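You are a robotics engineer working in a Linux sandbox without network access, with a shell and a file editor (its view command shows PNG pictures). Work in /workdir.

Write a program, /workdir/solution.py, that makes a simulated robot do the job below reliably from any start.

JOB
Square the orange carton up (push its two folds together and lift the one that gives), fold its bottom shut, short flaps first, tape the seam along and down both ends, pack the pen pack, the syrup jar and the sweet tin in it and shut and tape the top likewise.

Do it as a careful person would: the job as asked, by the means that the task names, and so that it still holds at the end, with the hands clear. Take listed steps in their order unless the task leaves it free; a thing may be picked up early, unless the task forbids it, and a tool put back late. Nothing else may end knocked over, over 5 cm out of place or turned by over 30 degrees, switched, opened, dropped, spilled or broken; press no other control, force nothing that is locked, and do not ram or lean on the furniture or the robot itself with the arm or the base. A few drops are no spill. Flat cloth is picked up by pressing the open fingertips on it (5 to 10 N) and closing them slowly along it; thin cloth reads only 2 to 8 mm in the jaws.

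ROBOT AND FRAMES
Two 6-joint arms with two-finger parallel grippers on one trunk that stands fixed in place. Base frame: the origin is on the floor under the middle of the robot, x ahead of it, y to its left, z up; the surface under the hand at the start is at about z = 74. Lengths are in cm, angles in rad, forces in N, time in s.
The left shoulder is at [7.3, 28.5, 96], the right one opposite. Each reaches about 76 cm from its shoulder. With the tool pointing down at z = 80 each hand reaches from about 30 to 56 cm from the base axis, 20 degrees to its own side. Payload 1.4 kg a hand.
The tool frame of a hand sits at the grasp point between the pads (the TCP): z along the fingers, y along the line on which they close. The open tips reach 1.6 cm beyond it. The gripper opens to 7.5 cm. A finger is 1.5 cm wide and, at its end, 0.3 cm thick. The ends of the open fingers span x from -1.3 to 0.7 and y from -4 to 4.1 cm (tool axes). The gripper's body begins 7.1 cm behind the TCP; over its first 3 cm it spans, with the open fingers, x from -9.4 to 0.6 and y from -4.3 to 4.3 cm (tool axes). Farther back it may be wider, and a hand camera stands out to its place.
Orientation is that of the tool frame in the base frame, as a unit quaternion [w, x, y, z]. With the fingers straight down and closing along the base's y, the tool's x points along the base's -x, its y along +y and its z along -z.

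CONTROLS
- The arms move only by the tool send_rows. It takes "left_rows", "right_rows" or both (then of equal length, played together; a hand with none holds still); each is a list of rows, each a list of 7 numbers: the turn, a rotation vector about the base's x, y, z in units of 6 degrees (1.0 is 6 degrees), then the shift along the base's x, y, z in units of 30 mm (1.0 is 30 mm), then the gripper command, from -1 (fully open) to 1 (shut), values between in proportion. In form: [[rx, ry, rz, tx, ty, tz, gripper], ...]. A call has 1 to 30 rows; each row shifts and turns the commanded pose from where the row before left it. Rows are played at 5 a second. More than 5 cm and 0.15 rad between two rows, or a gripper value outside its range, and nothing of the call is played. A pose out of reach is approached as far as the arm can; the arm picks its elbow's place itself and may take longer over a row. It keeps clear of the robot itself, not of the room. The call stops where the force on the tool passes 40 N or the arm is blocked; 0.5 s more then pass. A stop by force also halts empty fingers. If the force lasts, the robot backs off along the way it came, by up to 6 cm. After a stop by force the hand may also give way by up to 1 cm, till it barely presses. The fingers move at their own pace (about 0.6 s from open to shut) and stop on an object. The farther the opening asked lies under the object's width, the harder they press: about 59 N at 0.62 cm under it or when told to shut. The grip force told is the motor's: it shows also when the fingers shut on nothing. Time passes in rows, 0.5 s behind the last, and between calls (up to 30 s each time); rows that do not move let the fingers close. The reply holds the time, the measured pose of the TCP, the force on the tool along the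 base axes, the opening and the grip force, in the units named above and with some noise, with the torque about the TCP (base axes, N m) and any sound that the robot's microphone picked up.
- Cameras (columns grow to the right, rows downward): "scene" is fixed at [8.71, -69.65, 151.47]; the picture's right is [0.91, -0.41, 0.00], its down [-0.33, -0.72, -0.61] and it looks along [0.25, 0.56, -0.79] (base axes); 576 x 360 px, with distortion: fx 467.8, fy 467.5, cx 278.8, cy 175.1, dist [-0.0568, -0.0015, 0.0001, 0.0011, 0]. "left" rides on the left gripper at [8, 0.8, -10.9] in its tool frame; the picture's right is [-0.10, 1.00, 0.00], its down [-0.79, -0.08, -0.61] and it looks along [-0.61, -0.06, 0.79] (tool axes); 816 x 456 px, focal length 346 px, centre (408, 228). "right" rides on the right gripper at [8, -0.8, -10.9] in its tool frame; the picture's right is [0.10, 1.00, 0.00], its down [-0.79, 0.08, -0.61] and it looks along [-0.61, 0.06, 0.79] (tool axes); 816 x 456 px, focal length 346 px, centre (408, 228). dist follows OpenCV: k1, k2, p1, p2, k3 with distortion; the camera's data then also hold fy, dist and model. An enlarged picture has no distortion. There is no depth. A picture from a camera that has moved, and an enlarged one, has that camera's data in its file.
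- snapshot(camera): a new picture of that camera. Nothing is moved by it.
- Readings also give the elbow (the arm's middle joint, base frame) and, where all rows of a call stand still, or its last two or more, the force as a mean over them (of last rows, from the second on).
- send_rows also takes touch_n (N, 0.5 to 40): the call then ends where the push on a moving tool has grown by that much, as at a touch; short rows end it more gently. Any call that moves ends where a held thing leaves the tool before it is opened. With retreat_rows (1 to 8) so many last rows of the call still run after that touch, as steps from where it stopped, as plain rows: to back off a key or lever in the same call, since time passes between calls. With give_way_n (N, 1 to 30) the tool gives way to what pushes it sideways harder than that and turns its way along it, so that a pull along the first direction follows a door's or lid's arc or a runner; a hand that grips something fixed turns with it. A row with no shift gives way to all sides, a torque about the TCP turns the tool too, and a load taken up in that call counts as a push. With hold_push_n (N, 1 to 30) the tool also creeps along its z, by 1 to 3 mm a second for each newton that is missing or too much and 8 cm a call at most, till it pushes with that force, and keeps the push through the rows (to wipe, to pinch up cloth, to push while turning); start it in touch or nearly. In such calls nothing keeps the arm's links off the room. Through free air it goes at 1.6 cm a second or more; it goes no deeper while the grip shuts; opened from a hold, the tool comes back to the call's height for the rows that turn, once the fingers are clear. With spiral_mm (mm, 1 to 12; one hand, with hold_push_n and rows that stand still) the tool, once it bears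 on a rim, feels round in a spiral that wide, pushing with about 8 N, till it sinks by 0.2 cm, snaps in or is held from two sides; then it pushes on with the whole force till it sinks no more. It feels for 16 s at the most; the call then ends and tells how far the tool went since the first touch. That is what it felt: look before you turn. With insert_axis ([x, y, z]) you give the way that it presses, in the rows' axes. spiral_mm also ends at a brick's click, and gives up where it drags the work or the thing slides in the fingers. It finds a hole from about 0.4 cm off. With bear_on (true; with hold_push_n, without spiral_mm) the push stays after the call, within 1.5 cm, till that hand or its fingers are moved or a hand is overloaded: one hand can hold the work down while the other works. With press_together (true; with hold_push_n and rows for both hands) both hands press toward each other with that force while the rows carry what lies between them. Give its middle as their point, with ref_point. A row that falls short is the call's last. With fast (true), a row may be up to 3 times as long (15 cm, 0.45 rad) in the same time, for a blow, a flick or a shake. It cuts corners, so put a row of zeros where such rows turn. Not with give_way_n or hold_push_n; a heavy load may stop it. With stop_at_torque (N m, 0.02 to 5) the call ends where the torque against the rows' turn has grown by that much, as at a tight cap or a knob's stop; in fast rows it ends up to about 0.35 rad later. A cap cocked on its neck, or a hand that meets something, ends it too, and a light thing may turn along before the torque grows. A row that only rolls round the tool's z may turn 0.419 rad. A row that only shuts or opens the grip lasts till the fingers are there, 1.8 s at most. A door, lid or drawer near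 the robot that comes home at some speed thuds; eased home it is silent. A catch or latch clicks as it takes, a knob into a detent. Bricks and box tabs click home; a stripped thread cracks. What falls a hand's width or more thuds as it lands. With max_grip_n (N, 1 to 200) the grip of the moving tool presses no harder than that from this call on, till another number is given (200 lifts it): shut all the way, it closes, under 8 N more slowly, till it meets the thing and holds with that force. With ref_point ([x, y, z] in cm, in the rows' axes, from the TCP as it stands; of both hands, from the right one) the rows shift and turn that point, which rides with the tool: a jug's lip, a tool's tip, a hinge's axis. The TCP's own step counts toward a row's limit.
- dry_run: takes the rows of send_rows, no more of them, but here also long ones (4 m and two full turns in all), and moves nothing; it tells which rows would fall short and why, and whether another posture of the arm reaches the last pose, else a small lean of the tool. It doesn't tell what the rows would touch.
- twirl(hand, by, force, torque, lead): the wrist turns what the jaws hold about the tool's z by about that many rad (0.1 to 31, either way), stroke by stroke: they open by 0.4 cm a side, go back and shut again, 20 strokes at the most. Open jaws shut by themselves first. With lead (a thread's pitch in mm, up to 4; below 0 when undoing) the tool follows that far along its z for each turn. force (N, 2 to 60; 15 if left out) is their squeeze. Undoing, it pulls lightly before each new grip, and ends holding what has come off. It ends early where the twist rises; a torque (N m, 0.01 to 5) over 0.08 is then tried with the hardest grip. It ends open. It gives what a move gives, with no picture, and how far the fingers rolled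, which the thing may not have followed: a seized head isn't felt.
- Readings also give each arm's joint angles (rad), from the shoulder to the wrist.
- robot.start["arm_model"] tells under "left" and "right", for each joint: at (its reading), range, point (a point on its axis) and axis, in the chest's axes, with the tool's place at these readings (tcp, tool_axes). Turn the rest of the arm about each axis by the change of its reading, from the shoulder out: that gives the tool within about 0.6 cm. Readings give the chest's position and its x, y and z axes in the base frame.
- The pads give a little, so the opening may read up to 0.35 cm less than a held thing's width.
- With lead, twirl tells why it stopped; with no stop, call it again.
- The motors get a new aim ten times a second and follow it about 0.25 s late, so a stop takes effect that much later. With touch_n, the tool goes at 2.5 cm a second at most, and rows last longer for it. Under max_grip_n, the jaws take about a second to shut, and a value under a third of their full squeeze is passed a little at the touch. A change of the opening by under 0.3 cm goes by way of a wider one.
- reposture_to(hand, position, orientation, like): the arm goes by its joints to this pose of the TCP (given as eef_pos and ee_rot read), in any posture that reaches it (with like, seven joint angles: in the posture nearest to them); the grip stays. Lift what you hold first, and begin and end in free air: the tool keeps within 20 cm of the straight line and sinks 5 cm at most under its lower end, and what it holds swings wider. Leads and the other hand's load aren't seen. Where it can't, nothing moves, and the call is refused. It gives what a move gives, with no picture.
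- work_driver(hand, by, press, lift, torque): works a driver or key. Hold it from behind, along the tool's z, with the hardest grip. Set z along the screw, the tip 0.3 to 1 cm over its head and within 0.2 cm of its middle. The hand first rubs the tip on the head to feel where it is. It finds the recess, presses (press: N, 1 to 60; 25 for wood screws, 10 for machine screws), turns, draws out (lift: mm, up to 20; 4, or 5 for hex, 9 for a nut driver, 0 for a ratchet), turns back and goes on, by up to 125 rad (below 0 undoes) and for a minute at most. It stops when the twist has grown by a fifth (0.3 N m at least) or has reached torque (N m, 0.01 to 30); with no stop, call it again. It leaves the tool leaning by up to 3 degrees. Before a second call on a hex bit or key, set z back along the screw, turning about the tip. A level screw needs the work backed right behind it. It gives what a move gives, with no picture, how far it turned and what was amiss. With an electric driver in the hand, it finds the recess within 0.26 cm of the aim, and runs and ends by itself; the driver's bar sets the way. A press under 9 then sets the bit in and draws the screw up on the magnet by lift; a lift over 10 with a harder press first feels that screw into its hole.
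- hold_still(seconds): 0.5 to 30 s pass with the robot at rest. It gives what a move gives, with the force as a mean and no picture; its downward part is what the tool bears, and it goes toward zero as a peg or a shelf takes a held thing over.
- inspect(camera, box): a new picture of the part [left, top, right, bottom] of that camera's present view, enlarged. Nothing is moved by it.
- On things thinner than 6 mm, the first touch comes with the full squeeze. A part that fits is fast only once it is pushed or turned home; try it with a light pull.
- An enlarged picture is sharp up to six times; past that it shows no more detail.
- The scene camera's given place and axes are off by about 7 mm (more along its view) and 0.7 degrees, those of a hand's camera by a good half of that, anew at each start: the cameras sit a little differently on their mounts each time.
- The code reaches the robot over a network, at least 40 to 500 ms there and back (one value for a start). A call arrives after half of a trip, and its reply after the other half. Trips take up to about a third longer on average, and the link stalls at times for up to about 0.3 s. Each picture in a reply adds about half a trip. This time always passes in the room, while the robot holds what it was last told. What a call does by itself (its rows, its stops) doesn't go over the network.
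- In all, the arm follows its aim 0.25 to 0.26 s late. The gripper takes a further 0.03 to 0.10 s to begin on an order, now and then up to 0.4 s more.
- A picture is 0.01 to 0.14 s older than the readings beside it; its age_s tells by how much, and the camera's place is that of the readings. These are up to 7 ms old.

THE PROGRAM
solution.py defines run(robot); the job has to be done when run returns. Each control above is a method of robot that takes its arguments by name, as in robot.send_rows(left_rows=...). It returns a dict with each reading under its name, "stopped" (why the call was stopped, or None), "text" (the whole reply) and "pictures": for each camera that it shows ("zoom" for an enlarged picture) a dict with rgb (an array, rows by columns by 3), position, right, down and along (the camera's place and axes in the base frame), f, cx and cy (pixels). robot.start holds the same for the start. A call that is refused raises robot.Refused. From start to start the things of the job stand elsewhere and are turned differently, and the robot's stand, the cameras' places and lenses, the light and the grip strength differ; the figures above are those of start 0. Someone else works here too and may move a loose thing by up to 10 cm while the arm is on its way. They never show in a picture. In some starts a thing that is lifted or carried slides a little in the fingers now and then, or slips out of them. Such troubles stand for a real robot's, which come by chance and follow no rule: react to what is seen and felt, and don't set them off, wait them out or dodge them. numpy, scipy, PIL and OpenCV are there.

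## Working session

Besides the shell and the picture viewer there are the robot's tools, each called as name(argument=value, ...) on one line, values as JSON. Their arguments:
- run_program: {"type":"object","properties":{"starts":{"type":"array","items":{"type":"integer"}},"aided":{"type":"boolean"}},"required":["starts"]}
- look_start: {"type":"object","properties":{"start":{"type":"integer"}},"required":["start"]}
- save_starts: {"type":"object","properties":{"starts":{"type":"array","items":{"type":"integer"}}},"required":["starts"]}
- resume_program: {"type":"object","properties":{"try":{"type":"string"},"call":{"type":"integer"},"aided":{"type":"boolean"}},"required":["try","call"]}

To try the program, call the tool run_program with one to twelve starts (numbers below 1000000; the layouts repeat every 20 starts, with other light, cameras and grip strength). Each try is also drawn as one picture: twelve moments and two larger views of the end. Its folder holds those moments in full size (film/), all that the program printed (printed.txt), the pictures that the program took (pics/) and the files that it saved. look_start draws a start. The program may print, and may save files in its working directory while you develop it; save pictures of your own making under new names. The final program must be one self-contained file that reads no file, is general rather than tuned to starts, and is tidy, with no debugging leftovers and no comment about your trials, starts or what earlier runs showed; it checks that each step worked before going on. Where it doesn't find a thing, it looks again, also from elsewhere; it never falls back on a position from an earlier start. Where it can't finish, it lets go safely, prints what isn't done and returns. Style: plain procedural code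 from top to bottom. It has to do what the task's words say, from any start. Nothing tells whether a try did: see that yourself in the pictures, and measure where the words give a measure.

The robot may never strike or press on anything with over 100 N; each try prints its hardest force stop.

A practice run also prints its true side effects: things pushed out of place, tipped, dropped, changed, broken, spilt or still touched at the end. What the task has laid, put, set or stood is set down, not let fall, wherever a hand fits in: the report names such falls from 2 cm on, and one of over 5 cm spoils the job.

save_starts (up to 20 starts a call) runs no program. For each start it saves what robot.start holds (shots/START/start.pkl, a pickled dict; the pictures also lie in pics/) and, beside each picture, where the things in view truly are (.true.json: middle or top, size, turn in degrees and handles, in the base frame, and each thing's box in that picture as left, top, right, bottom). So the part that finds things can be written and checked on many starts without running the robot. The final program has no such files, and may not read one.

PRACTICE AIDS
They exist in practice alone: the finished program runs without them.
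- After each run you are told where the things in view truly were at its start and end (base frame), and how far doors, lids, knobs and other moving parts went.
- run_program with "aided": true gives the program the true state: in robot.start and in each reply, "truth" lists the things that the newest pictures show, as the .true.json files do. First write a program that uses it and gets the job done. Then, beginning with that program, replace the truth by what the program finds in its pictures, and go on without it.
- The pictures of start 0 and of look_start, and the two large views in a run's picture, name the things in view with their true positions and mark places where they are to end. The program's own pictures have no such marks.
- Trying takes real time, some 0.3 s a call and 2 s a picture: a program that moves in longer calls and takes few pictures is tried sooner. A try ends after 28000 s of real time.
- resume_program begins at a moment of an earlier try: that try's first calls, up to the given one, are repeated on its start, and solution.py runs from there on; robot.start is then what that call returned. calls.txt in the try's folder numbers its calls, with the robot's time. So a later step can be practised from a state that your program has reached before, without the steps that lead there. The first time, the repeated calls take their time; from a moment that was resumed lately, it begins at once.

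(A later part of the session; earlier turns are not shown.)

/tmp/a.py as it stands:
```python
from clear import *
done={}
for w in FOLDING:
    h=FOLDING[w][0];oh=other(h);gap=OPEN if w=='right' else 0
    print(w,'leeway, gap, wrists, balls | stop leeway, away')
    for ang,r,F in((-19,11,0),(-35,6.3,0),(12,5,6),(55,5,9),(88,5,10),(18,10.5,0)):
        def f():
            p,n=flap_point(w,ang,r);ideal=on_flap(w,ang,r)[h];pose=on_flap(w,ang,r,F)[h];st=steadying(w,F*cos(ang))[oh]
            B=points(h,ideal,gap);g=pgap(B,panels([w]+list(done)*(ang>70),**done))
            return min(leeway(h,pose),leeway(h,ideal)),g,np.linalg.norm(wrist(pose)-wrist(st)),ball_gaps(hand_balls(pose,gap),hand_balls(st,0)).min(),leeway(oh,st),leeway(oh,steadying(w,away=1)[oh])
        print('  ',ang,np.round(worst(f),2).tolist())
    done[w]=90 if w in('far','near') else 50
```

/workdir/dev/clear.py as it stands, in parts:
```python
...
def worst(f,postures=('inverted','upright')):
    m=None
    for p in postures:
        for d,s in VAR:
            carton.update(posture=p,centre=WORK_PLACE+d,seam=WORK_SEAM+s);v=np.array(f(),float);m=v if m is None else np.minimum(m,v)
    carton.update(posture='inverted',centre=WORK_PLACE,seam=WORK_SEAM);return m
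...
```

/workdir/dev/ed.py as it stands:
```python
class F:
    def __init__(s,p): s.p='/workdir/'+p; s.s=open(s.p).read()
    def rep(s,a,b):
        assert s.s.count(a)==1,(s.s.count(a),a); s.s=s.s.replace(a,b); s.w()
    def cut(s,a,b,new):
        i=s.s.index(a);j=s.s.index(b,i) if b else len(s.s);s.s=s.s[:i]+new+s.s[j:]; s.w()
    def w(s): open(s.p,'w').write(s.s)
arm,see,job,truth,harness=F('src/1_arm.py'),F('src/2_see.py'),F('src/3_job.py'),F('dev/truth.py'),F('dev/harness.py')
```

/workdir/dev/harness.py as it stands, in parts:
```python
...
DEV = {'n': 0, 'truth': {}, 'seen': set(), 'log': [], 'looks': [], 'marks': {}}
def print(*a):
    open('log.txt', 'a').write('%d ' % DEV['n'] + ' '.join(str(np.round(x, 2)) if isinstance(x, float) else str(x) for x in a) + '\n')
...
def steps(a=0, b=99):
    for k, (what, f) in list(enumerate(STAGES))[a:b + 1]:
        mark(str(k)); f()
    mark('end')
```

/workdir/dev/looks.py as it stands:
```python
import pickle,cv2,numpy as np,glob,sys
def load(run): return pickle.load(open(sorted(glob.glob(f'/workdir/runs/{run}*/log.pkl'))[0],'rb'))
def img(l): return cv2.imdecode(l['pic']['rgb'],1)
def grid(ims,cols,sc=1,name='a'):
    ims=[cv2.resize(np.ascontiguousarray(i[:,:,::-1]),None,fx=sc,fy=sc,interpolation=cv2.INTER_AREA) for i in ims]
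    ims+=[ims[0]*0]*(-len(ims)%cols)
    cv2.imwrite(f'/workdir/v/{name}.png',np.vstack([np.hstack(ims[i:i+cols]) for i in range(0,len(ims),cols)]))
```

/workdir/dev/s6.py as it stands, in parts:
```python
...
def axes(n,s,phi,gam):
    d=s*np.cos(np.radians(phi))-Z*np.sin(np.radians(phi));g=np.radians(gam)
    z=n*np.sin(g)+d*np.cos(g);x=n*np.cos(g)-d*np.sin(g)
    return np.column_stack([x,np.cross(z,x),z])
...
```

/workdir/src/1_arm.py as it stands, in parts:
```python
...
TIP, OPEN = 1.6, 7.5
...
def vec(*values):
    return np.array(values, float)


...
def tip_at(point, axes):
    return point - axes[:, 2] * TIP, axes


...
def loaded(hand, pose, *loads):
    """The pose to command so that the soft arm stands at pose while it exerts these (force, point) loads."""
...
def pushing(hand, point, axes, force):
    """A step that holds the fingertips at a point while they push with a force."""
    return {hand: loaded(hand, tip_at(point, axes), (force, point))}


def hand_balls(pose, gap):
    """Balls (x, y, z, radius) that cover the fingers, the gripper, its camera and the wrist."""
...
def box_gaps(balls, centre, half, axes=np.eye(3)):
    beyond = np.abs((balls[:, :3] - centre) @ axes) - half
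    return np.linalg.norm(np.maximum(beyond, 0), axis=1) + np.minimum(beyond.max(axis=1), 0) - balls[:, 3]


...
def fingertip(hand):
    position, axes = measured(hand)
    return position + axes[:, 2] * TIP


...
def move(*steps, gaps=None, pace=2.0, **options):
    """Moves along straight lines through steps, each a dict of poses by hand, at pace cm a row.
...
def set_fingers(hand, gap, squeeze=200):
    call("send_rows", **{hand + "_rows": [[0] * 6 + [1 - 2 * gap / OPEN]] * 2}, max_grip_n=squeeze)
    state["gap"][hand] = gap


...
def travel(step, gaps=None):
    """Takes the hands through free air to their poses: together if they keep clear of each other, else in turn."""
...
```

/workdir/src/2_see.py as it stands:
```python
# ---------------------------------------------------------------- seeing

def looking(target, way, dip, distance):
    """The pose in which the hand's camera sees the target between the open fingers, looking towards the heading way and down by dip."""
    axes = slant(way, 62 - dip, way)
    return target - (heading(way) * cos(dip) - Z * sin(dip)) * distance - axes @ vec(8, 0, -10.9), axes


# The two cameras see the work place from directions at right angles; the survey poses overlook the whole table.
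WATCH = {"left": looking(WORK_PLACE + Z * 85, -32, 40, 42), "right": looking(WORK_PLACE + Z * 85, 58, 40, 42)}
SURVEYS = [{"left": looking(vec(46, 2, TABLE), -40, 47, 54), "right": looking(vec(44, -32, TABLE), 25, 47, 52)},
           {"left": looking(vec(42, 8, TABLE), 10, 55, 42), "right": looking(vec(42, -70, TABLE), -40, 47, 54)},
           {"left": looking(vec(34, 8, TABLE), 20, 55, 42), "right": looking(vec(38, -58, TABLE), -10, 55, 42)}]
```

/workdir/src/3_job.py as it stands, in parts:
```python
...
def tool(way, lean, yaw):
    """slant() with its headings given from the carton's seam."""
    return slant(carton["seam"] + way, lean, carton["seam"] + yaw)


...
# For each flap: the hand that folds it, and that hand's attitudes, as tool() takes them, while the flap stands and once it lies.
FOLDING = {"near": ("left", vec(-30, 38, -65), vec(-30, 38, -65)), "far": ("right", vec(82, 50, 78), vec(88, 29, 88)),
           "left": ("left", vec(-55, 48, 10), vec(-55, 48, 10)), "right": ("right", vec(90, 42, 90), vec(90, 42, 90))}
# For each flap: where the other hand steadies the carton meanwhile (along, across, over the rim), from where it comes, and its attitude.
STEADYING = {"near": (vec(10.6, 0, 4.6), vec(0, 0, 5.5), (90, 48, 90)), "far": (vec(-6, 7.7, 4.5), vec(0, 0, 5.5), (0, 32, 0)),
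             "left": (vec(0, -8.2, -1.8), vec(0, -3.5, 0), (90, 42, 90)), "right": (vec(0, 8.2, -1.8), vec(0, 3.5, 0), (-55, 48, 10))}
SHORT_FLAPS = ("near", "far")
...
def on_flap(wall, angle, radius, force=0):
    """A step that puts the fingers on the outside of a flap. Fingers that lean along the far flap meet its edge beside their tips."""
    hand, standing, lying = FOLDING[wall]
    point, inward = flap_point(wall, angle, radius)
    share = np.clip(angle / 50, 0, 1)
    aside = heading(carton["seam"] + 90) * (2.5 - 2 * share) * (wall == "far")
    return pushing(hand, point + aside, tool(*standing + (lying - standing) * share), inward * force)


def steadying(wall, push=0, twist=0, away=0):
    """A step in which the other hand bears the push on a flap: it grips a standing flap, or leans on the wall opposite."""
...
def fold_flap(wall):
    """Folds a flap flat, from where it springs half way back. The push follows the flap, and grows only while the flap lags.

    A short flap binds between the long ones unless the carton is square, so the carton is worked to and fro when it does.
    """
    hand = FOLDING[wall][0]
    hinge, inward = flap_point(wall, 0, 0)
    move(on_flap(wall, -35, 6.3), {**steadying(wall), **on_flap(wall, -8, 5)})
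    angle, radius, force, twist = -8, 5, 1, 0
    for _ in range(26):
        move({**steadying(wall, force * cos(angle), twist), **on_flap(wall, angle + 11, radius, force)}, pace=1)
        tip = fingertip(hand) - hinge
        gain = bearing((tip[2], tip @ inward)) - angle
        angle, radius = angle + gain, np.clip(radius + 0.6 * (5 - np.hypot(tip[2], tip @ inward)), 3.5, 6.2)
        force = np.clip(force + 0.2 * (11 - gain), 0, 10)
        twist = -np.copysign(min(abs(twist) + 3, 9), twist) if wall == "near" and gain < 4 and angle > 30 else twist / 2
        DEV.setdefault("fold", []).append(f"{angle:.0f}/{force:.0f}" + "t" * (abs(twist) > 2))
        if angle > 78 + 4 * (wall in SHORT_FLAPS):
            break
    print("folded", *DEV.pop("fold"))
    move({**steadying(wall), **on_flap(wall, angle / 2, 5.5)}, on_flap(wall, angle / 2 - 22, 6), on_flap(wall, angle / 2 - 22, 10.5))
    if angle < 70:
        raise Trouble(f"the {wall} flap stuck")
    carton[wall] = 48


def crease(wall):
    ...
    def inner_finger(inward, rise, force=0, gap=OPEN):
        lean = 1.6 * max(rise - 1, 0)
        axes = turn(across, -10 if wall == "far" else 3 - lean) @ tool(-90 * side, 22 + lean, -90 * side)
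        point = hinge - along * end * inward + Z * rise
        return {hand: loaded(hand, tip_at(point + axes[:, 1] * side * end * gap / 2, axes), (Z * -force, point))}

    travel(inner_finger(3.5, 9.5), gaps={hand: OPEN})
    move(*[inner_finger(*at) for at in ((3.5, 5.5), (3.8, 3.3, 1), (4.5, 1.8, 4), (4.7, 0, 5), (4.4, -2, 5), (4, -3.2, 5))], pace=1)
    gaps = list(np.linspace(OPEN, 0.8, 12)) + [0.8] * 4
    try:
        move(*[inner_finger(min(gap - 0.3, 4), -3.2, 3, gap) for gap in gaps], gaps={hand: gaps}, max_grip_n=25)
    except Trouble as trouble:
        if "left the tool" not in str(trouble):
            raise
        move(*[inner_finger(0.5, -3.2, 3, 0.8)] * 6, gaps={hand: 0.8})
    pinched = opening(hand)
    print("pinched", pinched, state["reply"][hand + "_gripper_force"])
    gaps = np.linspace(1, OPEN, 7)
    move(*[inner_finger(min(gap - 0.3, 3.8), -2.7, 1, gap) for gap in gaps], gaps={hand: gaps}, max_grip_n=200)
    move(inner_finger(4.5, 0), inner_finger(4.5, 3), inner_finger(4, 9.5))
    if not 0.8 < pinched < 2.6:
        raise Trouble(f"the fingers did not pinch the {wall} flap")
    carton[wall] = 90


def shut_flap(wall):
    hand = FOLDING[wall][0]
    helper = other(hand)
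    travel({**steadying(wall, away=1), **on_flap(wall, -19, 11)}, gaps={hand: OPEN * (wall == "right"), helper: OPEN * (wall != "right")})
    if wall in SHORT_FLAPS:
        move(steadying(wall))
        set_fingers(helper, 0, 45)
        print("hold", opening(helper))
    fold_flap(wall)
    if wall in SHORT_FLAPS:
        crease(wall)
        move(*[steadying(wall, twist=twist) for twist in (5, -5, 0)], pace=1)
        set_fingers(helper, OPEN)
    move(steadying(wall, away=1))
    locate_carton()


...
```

View /workdir/v/a.png

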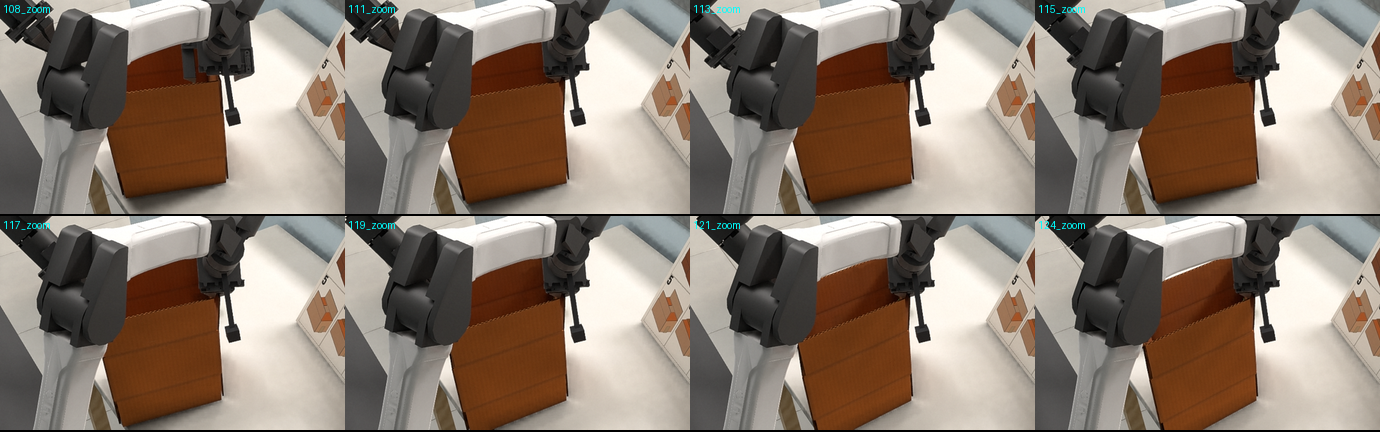

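```bash
cd /workdir && sed -i 's/"near": ("left", vec(-30, 38, -65), vec(-30, 38, -65))/"near": ("left", vec(0, 34, 0), vec(0, 20, 0))/' src/3_job.py; ./mk 068_start5 4 <<'E'
def experiment(): steps(4,4)
E
./py /tmp/a.py | head -7; cat > /tmp/b.py <<'E'
from clear import *
print(worst(lambda:[box_gaps(hand_balls(on_flap('near',a,r)['left'],0),vec(0,0,90),vec(15,45,2)).min() for a,r in((-19,11),(-35,6.3),(-8,5),(45,5),(88,5))]))
E
./py /tmp/b.py
```

```text
resume at call 79
near leeway, gap, wrists, balls | stop leeway, away
   -19 [0.46, 8.56, 34.33, 17.82, 0.77, 0.47]
   -35 [0.64, 6.3, 33.58, 17.12, 0.77, 0.47]
   12 [0.67, 4.58, 26.11, 7.7, 0.68, 0.47]
   55 [0.51, 4.38, 19.92, 3.2, 0.7, 0.47]
   88 [0.57, 3.51, 21.63, 7.31, 0.77, 0.47]
   18 [0.43, 7.72, 26.78, 10.09, 0.77, 0.47]
[7.2 2.  1.7 5.  4.6]
```

resume_program(try="068_start5", call=79, aided=true)

```text
start 5: the program ran to its end; ended at 196 s after 10 calls; force stops 0; side effects: kit carton left bottom is still touched; kit carton right bottom is still touched; kit carton front bottom is still touched; picture: runs/070_start5/film.png
truly, at the start (base frame, cm): orange carton middle [48.9, -13.7, 74.2], turned -81.0 degrees; pen pack middle [61.1, 6.4, 75.1], turned -178.0 degrees; orange carton inside top [44.0, -14.5, 81.8], turned -81.0 degrees; syrup jar middle [50.7, 20.3, 75.9], turned 130.0 degrees; sweet tin middle [47.5, 2.7, 75.4], turned -25.0 degrees; orange carton front bottom flap middle [39.7, -15.2, 74.2], turned to 0.0 degrees (shut 90.0, open 0.0); orange carton left bottom flap middle [39.6, -12.2, 74.8], turned to 0.0 degrees (shut 90.0, open 0.0); orange carton back bottom flap middle [42.1, -30.0, 75.1], turned to 0.0 degrees (shut 90.0, open 0.0);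 orange carton left wall middle [48.5, -10.7, 74.8], turned to 2.0 degrees (shut 90.0, open 0.0); orange carton back wall middle [51.3, -28.5, 75.1], turned to 178.0 degrees (shut 90.0, open 0.0); orange carton right wall middle [51.8, -31.5, 74.4], turned to 2.0 degrees (shut 90.0, open 0.0); orange carton left top flap middle [57.3, -9.3, 74.8], turned to 0.0 degrees (shut 90.0, open 0.0); orange carton front top flap middle [58.2, -12.2, 74.2], turned to 0.0 degrees (shut 90.0, open 0.0); orange carton back top flap middle [60.6, -27.0, 75.1], turned to 0.0 degrees (shut 90.0, open 0.0); red tape gun middle [47.9, -56.4, 76.9], turned -21.0 degrees
truly, at the end (base frame, cm): orange carton middle [42.3, 3.0, 87.1], turned -176.0 degrees; pen pack middle [36.1, 20.0, 75.1], turned -179.0 degrees; orange carton inside top [42.8, -4.7, 92.1], turned -176.0 degrees; syrup jar middle [50.7, 20.3, 75.9], turned 130.0 degrees; sweet tin middle [57.7, 16.1, 75.4], turned -5.0 degrees; orange carton left bottom flap middle [50.2, -3.5, 96.1], turned to -4.0 degrees (shut 90.0, open 0.0); orange carton right bottom flap middle [29.4, -5.0, 96.0], turned to 13.1 degrees (shut 90.0, open 0.0); orange carton left wall middle [49.9, -3.4, 87.1], turned to 61.9 degrees (shut 90.0, open 0.0); orange carton front bottom flap middle [42.3, 3.1, 96.5], turned to -1.1 degrees (shut 90.0, open 0.0); orange carton right wall middle [28.6, -4.7, 87.1], turned to 61.9 degrees (shut 90.0, open 0.0); orange carton back bottom flap middle [36.2, -11.3, 96.5], turned to -4.1 degrees (shut 90.0, open 0.0); orange carton back wall middle [36.2, -11.1, 87.1], turned to 118.1 degrees (shut 90.0, open 0.0); orange carton left top flap middle [49.9, -3.4, 78.2], turned to 0.0 degrees (shut 90.0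, open 0.0); orange carton right top flap middle [28.6, -4.7, 78.2], turned to 0.4 degrees (shut 90.0, open 0.0); orange carton front top flap middle [42.3, 3.0, 77.8], turned to -0.2 degrees (shut 90.0, open 0.0); orange carton back top flap middle [36.2, -11.1, 77.8], turned to 0.3 degrees (shut 90.0, open 0.0)
truly, parts that move: orange carton front bottom flap turns from 90 (shut) to 0 (open) degrees: 0 at the start, -1.1 to 0.1 on the way, -1.1 at the end; orange carton left bottom flap turns from 90 (shut) to 0 (open) degrees: 0 at the start, -5 to 0.1 on the way, -4 at the end; orange carton back bottom flap turns from 90 (shut) to 0 (open) degrees: 0 at the start, -4.1 to 0.6 on the way, -4.1 at the end; orange carton left wall turns from 90 (shut) to 0 (open) degrees: 2 at the start, 2 to 93 on the way, 61.9 at the end; orange carton back wall turns from 90 (shut) to 0 (open) degrees: 178 at the start, 87 to 178 on the way, 118.1 at the end; orange carton right wall turns from 90 (shut) to 0 (open) degrees: 2 at the start, 2 to 93 on the way, 61.9 at the end; orange carton left top flap turns from 90 (shut) to 0 (open) degrees: 0 at the start, 0 to 0 on the way, 0 at the end; orange carton front top flap turns from 90 (shut) to 0 (open) degrees: 0 at the start, -0.2 to 0 on the way, -0.2 at the end
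```

```bash
cd /workdir && ./lg "" "grip|clamp|held|^[0-9] " | cut -c1-1500
```

```text
#### runs/070_start5
79 == 4 0s 05:40:08|82 hold 0.26|89 EXC TypeError("cant multiply sequence by non-int of type numpy.bool") [experiment:1141, steps:1105, fold_flaps:978, attempt:941, step:975, shut_flap:814, fold_flap:764]|
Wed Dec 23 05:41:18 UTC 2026
```

```bash
cd /workdir && cat > /tmp/e.py <<'E'
from ed import *
job.rep('"near": ("left", vec(0, 34, 0), vec(0, 20, 0))','"near": ("left", vec(-50, 24, -90), vec(-65, 22, -90))')
job.rep('"t" * (abs(twist) > 2)','"t" * int(abs(twist) > 2)')
job.rep('''    return pushing(hand, point + aside, tool(*standing + (lying - standing) * share), inward * force)''','''    axes = tool(*standing + (lying - standing) * share)
    return {hand: loaded(hand, tip_at(point + aside + axes[:, 1] * OPEN / 2 * (wall == "near"), axes), (inward * force, point))}''')
job.rep('gaps={hand: OPEN * (wall == "right"),','gaps={hand: OPEN * (wall in ("right", "near")),')
E
./py /tmp/e.py; ./mk 068_start5 4 <<'E'
def experiment(): shut_flap('near')
E
./py /tmp/a.py | head -7
```

```text
resume at call 79
near leeway, gap, wrists, balls | stop leeway, away
   -19 [0.24, 7.75, 30.63, 15.33, 0.77, 0.47]
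   -35 [0.45, 5.87, 29.54, 14.83, 0.77, 0.47]
   12 [0.4, 5.67, 23.04, 5.6, 0.68, 0.47]
   55 [0.32, 3.86, 18.96, 2.16, 0.7, 0.47]
   88 [0.41, 2.25, 20.41, 5.4, 0.77, 0.47]
   18 [0.13, 7.49, 24.42, 8.48, 0.77, 0.47]
```

resume_program(try="068_start5", call=79, aided=true)

```text
start 5: the program ran to its end; ended at 226 s after 22 calls; force stops 0; side effects: none; picture: runs/071_start5/film.png
truly, at the start (base frame, cm): orange carton middle [48.9, -13.7, 74.2], turned -81.0 degrees; pen pack middle [61.1, 6.4, 75.1], turned -178.0 degrees; orange carton inside top [44.0, -14.5, 81.8], turned -81.0 degrees; syrup jar middle [50.7, 20.3, 75.9], turned 130.0 degrees; sweet tin middle [47.5, 2.7, 75.4], turned -25.0 degrees; orange carton front bottom flap middle [39.7, -15.2, 74.2], turned to 0.0 degrees (shut 90.0, open 0.0); orange carton left bottom flap middle [39.6, -12.2, 74.8], turned to 0.0 degrees (shut 90.0, open 0.0); orange carton back bottom flap middle [42.1, -30.0, 75.1], turned to 0.0 degrees (shut 90.0, open 0.0); orange carton left wall middle [48.5, -10.7, 74.8], turned to 2.0 degrees (shut 90.0, open 0.0); orange carton back wall middle [51.3, -28.5, 75.1], turned to 178.0 degrees (shut 90.0, open 0.0); orange carton right wall middle [51.8, -31.5, 74.4], turned to 2.0 degrees (shut 90.0, open 0.0); orange carton left top flap middle [57.3, -9.3, 74.8], turned to 0.0 degrees (shut 90.0, open 0.0); orange carton front top flap middle [58.2, -12.2, 74.2], turned to 0.0 degrees (shut 90.0, open 0.0); orange carton back top flap middle [60.6, -27.0, 75.1], turned to 0.0 degrees (shut 90.0, open 0.0); red tape gun middle [47.9, -56.4, 76.9], turned -21.0 degrees
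truly, at the end (base frame, cm): orange carton middle [42.0, 6.4, 87.1], turned 167.0 degrees; pen pack middle [36.1, 20.0, 75.1], turned -179.0 degrees; syrup jar middle [50.7, 20.3, 75.9], turned 130.0 degrees; sweet tin middle [57.7, 16.1, 75.4], turned -5.0 degrees; orange carton back bottom flap middle [36.1, -7.8, 96.5], turned to -1.2 degrees (shut 90.0, open 0.0); orange carton right bottom flap middle [29.3, 1.5, 96.1], turned to 10.5 degrees (shut 90.0, open 0.0); orange carton back wall middle [36.1, -7.8, 87.1], turned to 100.0 degrees (shut 90.0, open 0.0); orange carton right wall middle [28.7, 1.7, 87.1], turned to 80.0 degrees (shut 90.0, open 0.0); orange carton front bottom flap middle [42.0, 6.4, 96.5], turned to 0.5 degrees (shut 90.0, open 0.0); orange carton left bottom flap middle [49.5, -3.1, 96.1], turned to -0.9 degrees (shut 90.0, open 0.0); orange carton back top flap middle [36.1, -7.8, 77.8], turned to 0.2 degrees (shut 90.0, open 0.0); orange carton right top flap middle [28.7, 1.7, 78.2], turned to 0.4 degrees (shut 90.0, open 0.0); orange carton left wall middle [49.5, -3.1, 87.1], turned to 80.0 degrees (shut 90.0, open 0.0); orange carton front top flap middle [42.0, 6.3, 77.8], turned to 1.2 degrees (shut 90.0, open 0.0); orange carton left top flap middle [49.5, -3.1, 78.2], turned to 0.0 degrees (shut 90.0, open 0.0)
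truly, parts that move: orange carton front bottom flap turns from 90 (shut) to 0 (open) degrees: 0 at the start, 0 to 5.3 on the way, 0.5 at the end; orange carton left bottom flap turns from 90 (shut) to 0 (open) degrees: 0 at the start, -5.1 to 4.5 on the way, -0.9 at the end; orange carton back bottom flap turns from 90 (shut) to 0 (open) degrees: 0 at the start, -1.2 to 0.6 on the way, -1.2 at the end; orange carton left wall turns from 90 (shut) to 0 (open) degrees: 2 at the start, 2 to 93 on the way, 80 at the end; orange carton back wall turns from 90 (shut) to 0 (open) degrees: 178 at the start, 87 to 178 on the way, 100 at the end; orange carton right wall turns from 90 (shut) to 0 (open) degrees: 2 at the start, 2 to 93 on the way, 80 at the end; orange carton left top flap turns from 90 (shut) to 0 (open) degrees: 0 at the start, 0 to 0 on the way, 0 at the end; orange carton front top flap turns from 90 (shut) to 0 (open) degrees: 0 at the start, -0.7 to 1.2 on the way, 1.2 at the end
```

```bash
cd /workdir && ./lg "" "grip|clamp|held|^[0-9] " | cut -c1-1500
```

```text
#### runs/071_start5
82 hold 0.26|89 folded 32/0 53/0 64/0 69/1 75/2 82/3|93 pinched 1.63 1.8|101 inv [39. -0.7] se-13 sh10 fa-1 ne10 ri-1|
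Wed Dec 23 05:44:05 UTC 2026
```

```bash
cd /workdir && cat > /tmp/e.py <<'E'
from ed import *
job.rep('''        tip = fingertip(hand) - hinge
''','''        tip = fingertip(hand) - hinge - inward * OPEN / 2 * (wall == "near")
''')
E
./py /tmp/e.py; ./mk 068_start5 4 <<'E'
def experiment():
    wall='near'; hand='left'; helper='right'
    travel({**steadying(wall, away=1), **on_flap(wall, -19, 11)}, gaps={hand: OPEN, helper: OPEN})
    move(steadying(wall)); set_fingers(helper, 0, 45); DEV['film']=1
    fold_flap(wall)
E
```

```text
resume at call 79
```

resume_program(try="068_start5", call=79, aided=true)

```text
start 5: the program ran to its end; ended at 223 s after 39 calls; force stops 0; side effects: kit carton left bottom is still touched; picture: runs/072_start5/film.png
truly, at the start (base frame, cm): orange carton middle [48.9, -13.7, 74.2], turned -81.0 degrees; pen pack middle [61.1, 6.4, 75.1], turned -178.0 degrees; orange carton inside top [44.0, -14.5, 81.8], turned -81.0 degrees; syrup jar middle [50.7, 20.3, 75.9], turned 130.0 degrees; sweet tin middle [47.5, 2.7, 75.4], turned -25.0 degrees; orange carton front bottom flap middle [39.7, -15.2, 74.2], turned to 0.0 degrees (shut 90.0, open 0.0); orange carton left bottom flap middle [39.6, -12.2, 74.8], turned to 0.0 degrees (shut 90.0, open 0.0); orange carton back bottom flap middle [42.1, -30.0, 75.1], turned to 0.0 degrees (shut 90.0, open 0.0); orange carton left wall middle [48.5, -10.7, 74.8], turned to 2.0 degrees (shut 90.0, open 0.0); orange carton back wall middle [51.3, -28.5, 75.1], turned to 178.0 degrees (shut 90.0, open 0.0); orange carton right wall middle [51.8, -31.5, 74.4], turned to 2.0 degrees (shut 90.0, open 0.0); orange carton left top flap middle [57.3, -9.3, 74.8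], turned to 0.0 degrees (shut 90.0, open 0.0); orange carton front top flap middle [58.2, -12.2, 74.2], turned to 0.0 degrees (shut 90.0, open 0.0); orange carton back top flap middle [60.6, -27.0, 75.1], turned to 0.0 degrees (shut 90.0, open 0.0); red tape gun middle [47.9, -56.4, 76.9], turned -21.0 degrees
truly, at the end (base frame, cm): orange carton middle [42.2, 7.2, 87.4], turned 161.0 degrees; pen pack middle [36.1, 20.0, 75.1], turned -179.0 degrees; syrup jar middle [50.7, 20.3, 75.9], turned 130.0 degrees; sweet tin middle [57.7, 16.1, 75.4], turned -5.0 degrees; orange carton left bottom flap middle [49.7, -3.5, 96.1], turned to -4.0 degrees (shut 90.0, open 0.0); orange carton left wall middle [49.3, -3.3, 87.1], turned to 86.2 degrees (shut 90.0, open 0.0); orange carton right bottom flap middle [32.1, 2.4, 94.9], turned to 54.1 degrees (shut 90.0, open 0.0); orange carton back bottom flap middle [36.4, -7.1, 96.7], turned to -1.4 degrees (shut 90.0, open 0.0); orange carton front bottom flap middle [42.4, 7.2, 96.7], turned to 0.1 degrees (shut 90.0, open 0.0); orange carton back wall middle [36.3, -6.9, 87.3], turned to 93.8 degrees (shut 90.0, open 0.0); orange carton left top flap middle [49.2, -3.3, 78.2], turned to 0.0 degrees (shut 90.0, open 0.0); orange carton right wall middle [29.2, 3.6, 87.6], turned to 86.2 degrees (shut 90.0, open 0.0); orange carton back top flap middle [36.1, -6.8, 78.0], turned to 0.1 degrees (shut 90.0, open 0.0); orange carton front top flap middle [42.0, 7.3, 78.0], turned to 0.8 degrees (shut 90.0, open 0.0); orange carton right top flap middle [29.0, 3.7, 78.6], turned to 0.4 degrees (shut 90.0, open 0.0); leaflet middle [79.1, -20.9, 87.3], turned -99.0 degrees
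truly, parts that move: orange carton front bottom flap turns from 90 (shut) to 0 (open) degrees: 0 at the start, 0 to 0.1 on the way, 0.1 at the end; orange carton left bottom flap turns from 90 (shut) to 0 (open) degrees: 0 at the start, -7 to 0.1 on the way, -4 at the end; orange carton back bottom flap turns from 90 (shut) to 0 (open) degrees: 0 at the start, -4.9 to 0.6 on the way, -1.4 at the end; orange carton left wall turns from 90 (shut) to 0 (open) degrees: 2 at the start, 2 to 93 on the way, 86.2 at the end; orange carton back wall turns from 90 (shut) to 0 (open) degrees: 178 at the start, 87 to 178 on the way, 93.8 at the end; orange carton right wall turns from 90 (shut) to 0 (open) degrees: 2 at the start, 2 to 93 on the way, 86.2 at the end; orange carton left top flap turns from 90 (shut) to 0 (open) degrees: 0 at the start, 0 to 0 on the way, 0 at the end; orange carton front top flap turns from 90 (shut) to 0 (open) degrees: 0 at the start, 0 to 0.8 on the way, 0.8 at the end
```

```bash
cd /workdir && cat runs/072*/log.txt | sed 's/  */ /g; s/F\[[^]]*\]//g' | cut -c1-150
```

```text
84 [39.2 0.3] se-19 sh4 fa-5 ne1 ri1 l [-10.6 -0. 5.7]  r [10.3 -0.2 4.4] 
86 [39.2 0.3] se-19 sh4 fa-5 ne1 ri1 l [-8. 0.1 5.5]  r [10.3 -0.2 4.4] 
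88 [39.3 0.2] se-18 sh4 fa-5 ne4 ri1 l [-6.8 -0.2 5.7]  r [10.3 -0.1 4.4] 
90 [39.5 0. ] se-18 sh5 fa-5 ne8 ri1 l [-6.3 -0.2 5.4]  r [10.4 -0.1 4.5] 
92 [39.5 -0. ] se-18 sh5 fa-5 ne12 ri1 l [-5.9 -0.3 5.1]  r [10.4 -0.1 4.4] 
94 [39.5 -0. ] se-18 sh5 fa-5 ne16 ri1 l [-5.6 -0.4 5. ]  r [10.3 -0.1 4.4] 
96 [39.5 -0. ] se-18 sh6 fa-4 ne26 l [-4.8 -0.4 4.7]  r [10.3 -0. 4.5] 
98 [39.5 -0. ] se-19 sh5 fa-4 ne40 ri-1 l [-3.9 -0.4 4.1]  r [10.2 -0.1 4.4] 
100 [39.5 -0. ] se-19 sh5 fa-5 ne47 ri-2 l [-3.4 -0.5 3.5]  r [10.3 -0.1 4.4] 
102 [39.5 -0. ] se-19 sh5 fa-5 ne54 ri-3 l [-3.1 -0.5 3.1]  r [10.3 -0.1 4.4] 
104 [39.5 -0. ] se-19 sh5 fa-5 ne60 ri-4 l [-2.8 -0.5 2.7]  r [10.2 -0.1 4.4] 
106 [39.5 -0. ] se-19 sh5 fa-5 ne63 ri-4 l [-2.7 -0.4 2.4]  r [10.2 -0.1 4.4] 
108 [39.4 -0. ] se-19 sh5 fa-4 ne66 ri-5 l [-2.7 -0.4 2.2]  r [10.1 -0.2 4.5] 
110 [38.3 0.4] se-19 sh-1 fa-7 ne89 ri-1 l [-3.3 -0. 0.5]  r [ 9.2 -0.1 4.2] 
112 [38.5 0.3] se-19 fa-7 ne103 ri-1 l [-3.3 -0.1 -0.7]  r [ 9.6 -0.3 4.2] 
112 folded 0/2 6/3 10/4 14/5 22/6 34/6 41/7 48/7 52/9 56/10t 58/10t 77/9t 96/7
114 [39.2 0.2] se-19 sh4 fa-4 ne56 ri-1 l [-3. -0.2 3.4]  r [10.4 -0.3 4.4] 
116 [39.2 0.2] se-19 sh4 fa-4 ne54 ri-1 l [-4.1 -0. 5.7]  r [10.4 -0.3 4.4] 
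118 [39.2 0.1] se-19 sh4 fa-4 ne54 ri-1 l [-2.5 -0.2 9.9]  r [10.4 -0.3 4.4] 
```

```bash
cd /workdir && cat > /tmp/e.py <<'E'
from ed import *
job.rep('"far": (vec(-6, 7.7, 4.5), vec(0, 0, 5.5), (0, 32, 0))','"far": (vec(-6, 8.4, 4.5), vec(0, 0, 5.5), (-15, 32, 0))')
job.rep('if wall == "near" and gain < 4','if wall in SHORT_FLAPS and gain < 4')
job.rep('list(np.linspace(OPEN, 0.8, 12)) + [0.8] * 4','list(np.linspace(OPEN, 0.6, 12)) + [0.6] * 4')
job.rep('inner_finger(0.5, -3.2, 3, 0.8)] * 6, gaps={hand: 0.8}','inner_finger(0.3, -3.2, 3, 0.6)] * 6, gaps={hand: 0.6}')
job.rep('if not 0.8 < pinched < 2.6:','if not 0.65 < pinched < 2.6:')
E
./py /tmp/e.py; cat > /tmp/a.py <<'E'
from looks import *
ims=[]
for r in ('062_start0','062_start4','062_start12','062_start19'):
    L=load(r)['looks']
    if r=='062_start12': print([(i,l['kind'][:4],l['hand'][0],l.get('name','')[:3] or l['carton'].get('posture')[:3]) for i,l in enumerate(L)])
    ims+=[img(l) for l in L[:4]]
grid(ims,4,.55)
E
./py /tmp/a.py | tr -d "' "
```

```text
[(0,surv,l,fla),(1,surv,r,fla),(2,surv,l,fla),(3,surv,r,fla),(4,surv,l,fla),(5,surv,r,fla),(6,clos,l,pen),(7,clos,l,syr),(8,clos,l,swe),(9,cart,l,fla),(10,cart,r,fla),(11,cart,l,fla),(12,cart,r,fla),(13,cart,l,tub),(14,cart,r,tub),(15,cart,l,inv),(16,cart,r,inv),(17,cart,l,inv),(18,cart,r,inv),(19,cart,l,inv),(20,cart,r,inv),(21,cart,l,inv),(22,cart,r,inv),(23,cart,l,inv),(24,cart,r,inv),(25,cart,l,inv),(26,cart,r,inv),(27,cart,l,inv),(28,cart,r,inv),(29,clos,r,tap),(30,clos,r,tap),(31,clos,r,tap),(32,roll,l,inv),(33,roll,l,inv),(34,surv,r,inv),(35,cart,l,inv),(36,cart,r,inv),(37,cart,l,on),(38,cart,r,on),(39,cart,l,upr),(40,cart,r,upr),(41,clos,l,pen),(42,cart,l,upr),(43,cart,r,upr),(44,clos,l,syr),(45,cart,l,upr),(46,cart,r,upr),(47,clos,l,swe),(48,cart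,l,upr),(49,cart,r,upr),(50,cart,l,upr),(51,cart,r,upr),(52,cart,l,upr),(53,cart,r,upr),(54,cart,l,upr),(55,cart,r,upr),(56,cart,l,upr),(57,cart,r,upr),(58,cart,l,upr),(59,cart,r,upr),(60,cart,l,upr),(61,cart,r,upr),(62,cart,l,upr),(63,cart,r,upr),(64,clos,r,tap),(65,roll,l,upr),(66,roll,l,upr),(67,cart,l,upr),(68,cart,r,upr),(69,clos,r,tap),(70,roll,l,upr),(71,roll,l,upr),(72,cart,l,upr),(73,cart,r,upr),(74,clos,r,tap),(75,clos,r,tap)]
```

View /workdir/v/a.png

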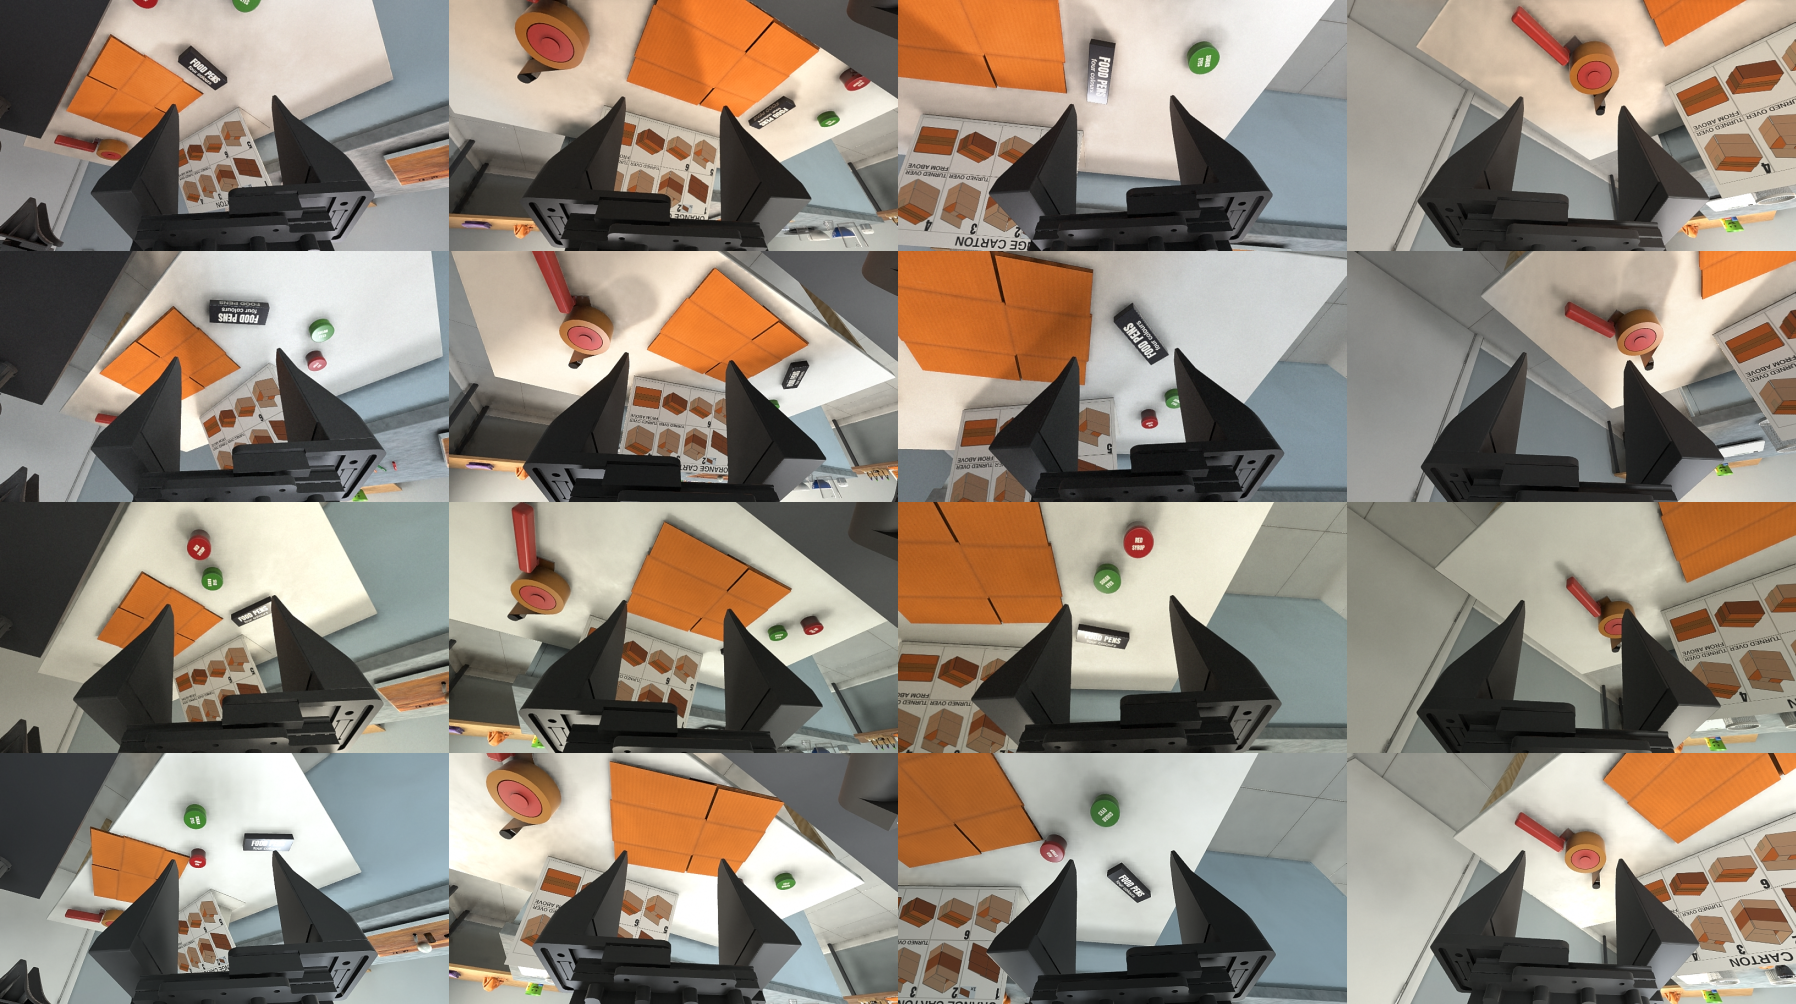

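```bash
cd /workdir && cat > /tmp/a.py <<'E'
from looks import *
L=load('062_start12')['looks']
grid([img(L[i]) for i in (6,7,8,29,13,14,15,16,27,28,35,36,37,38,48,49,32,33,31,73)],4,.5)
E
./py /tmp/a.py
```

```text
(no output)
```

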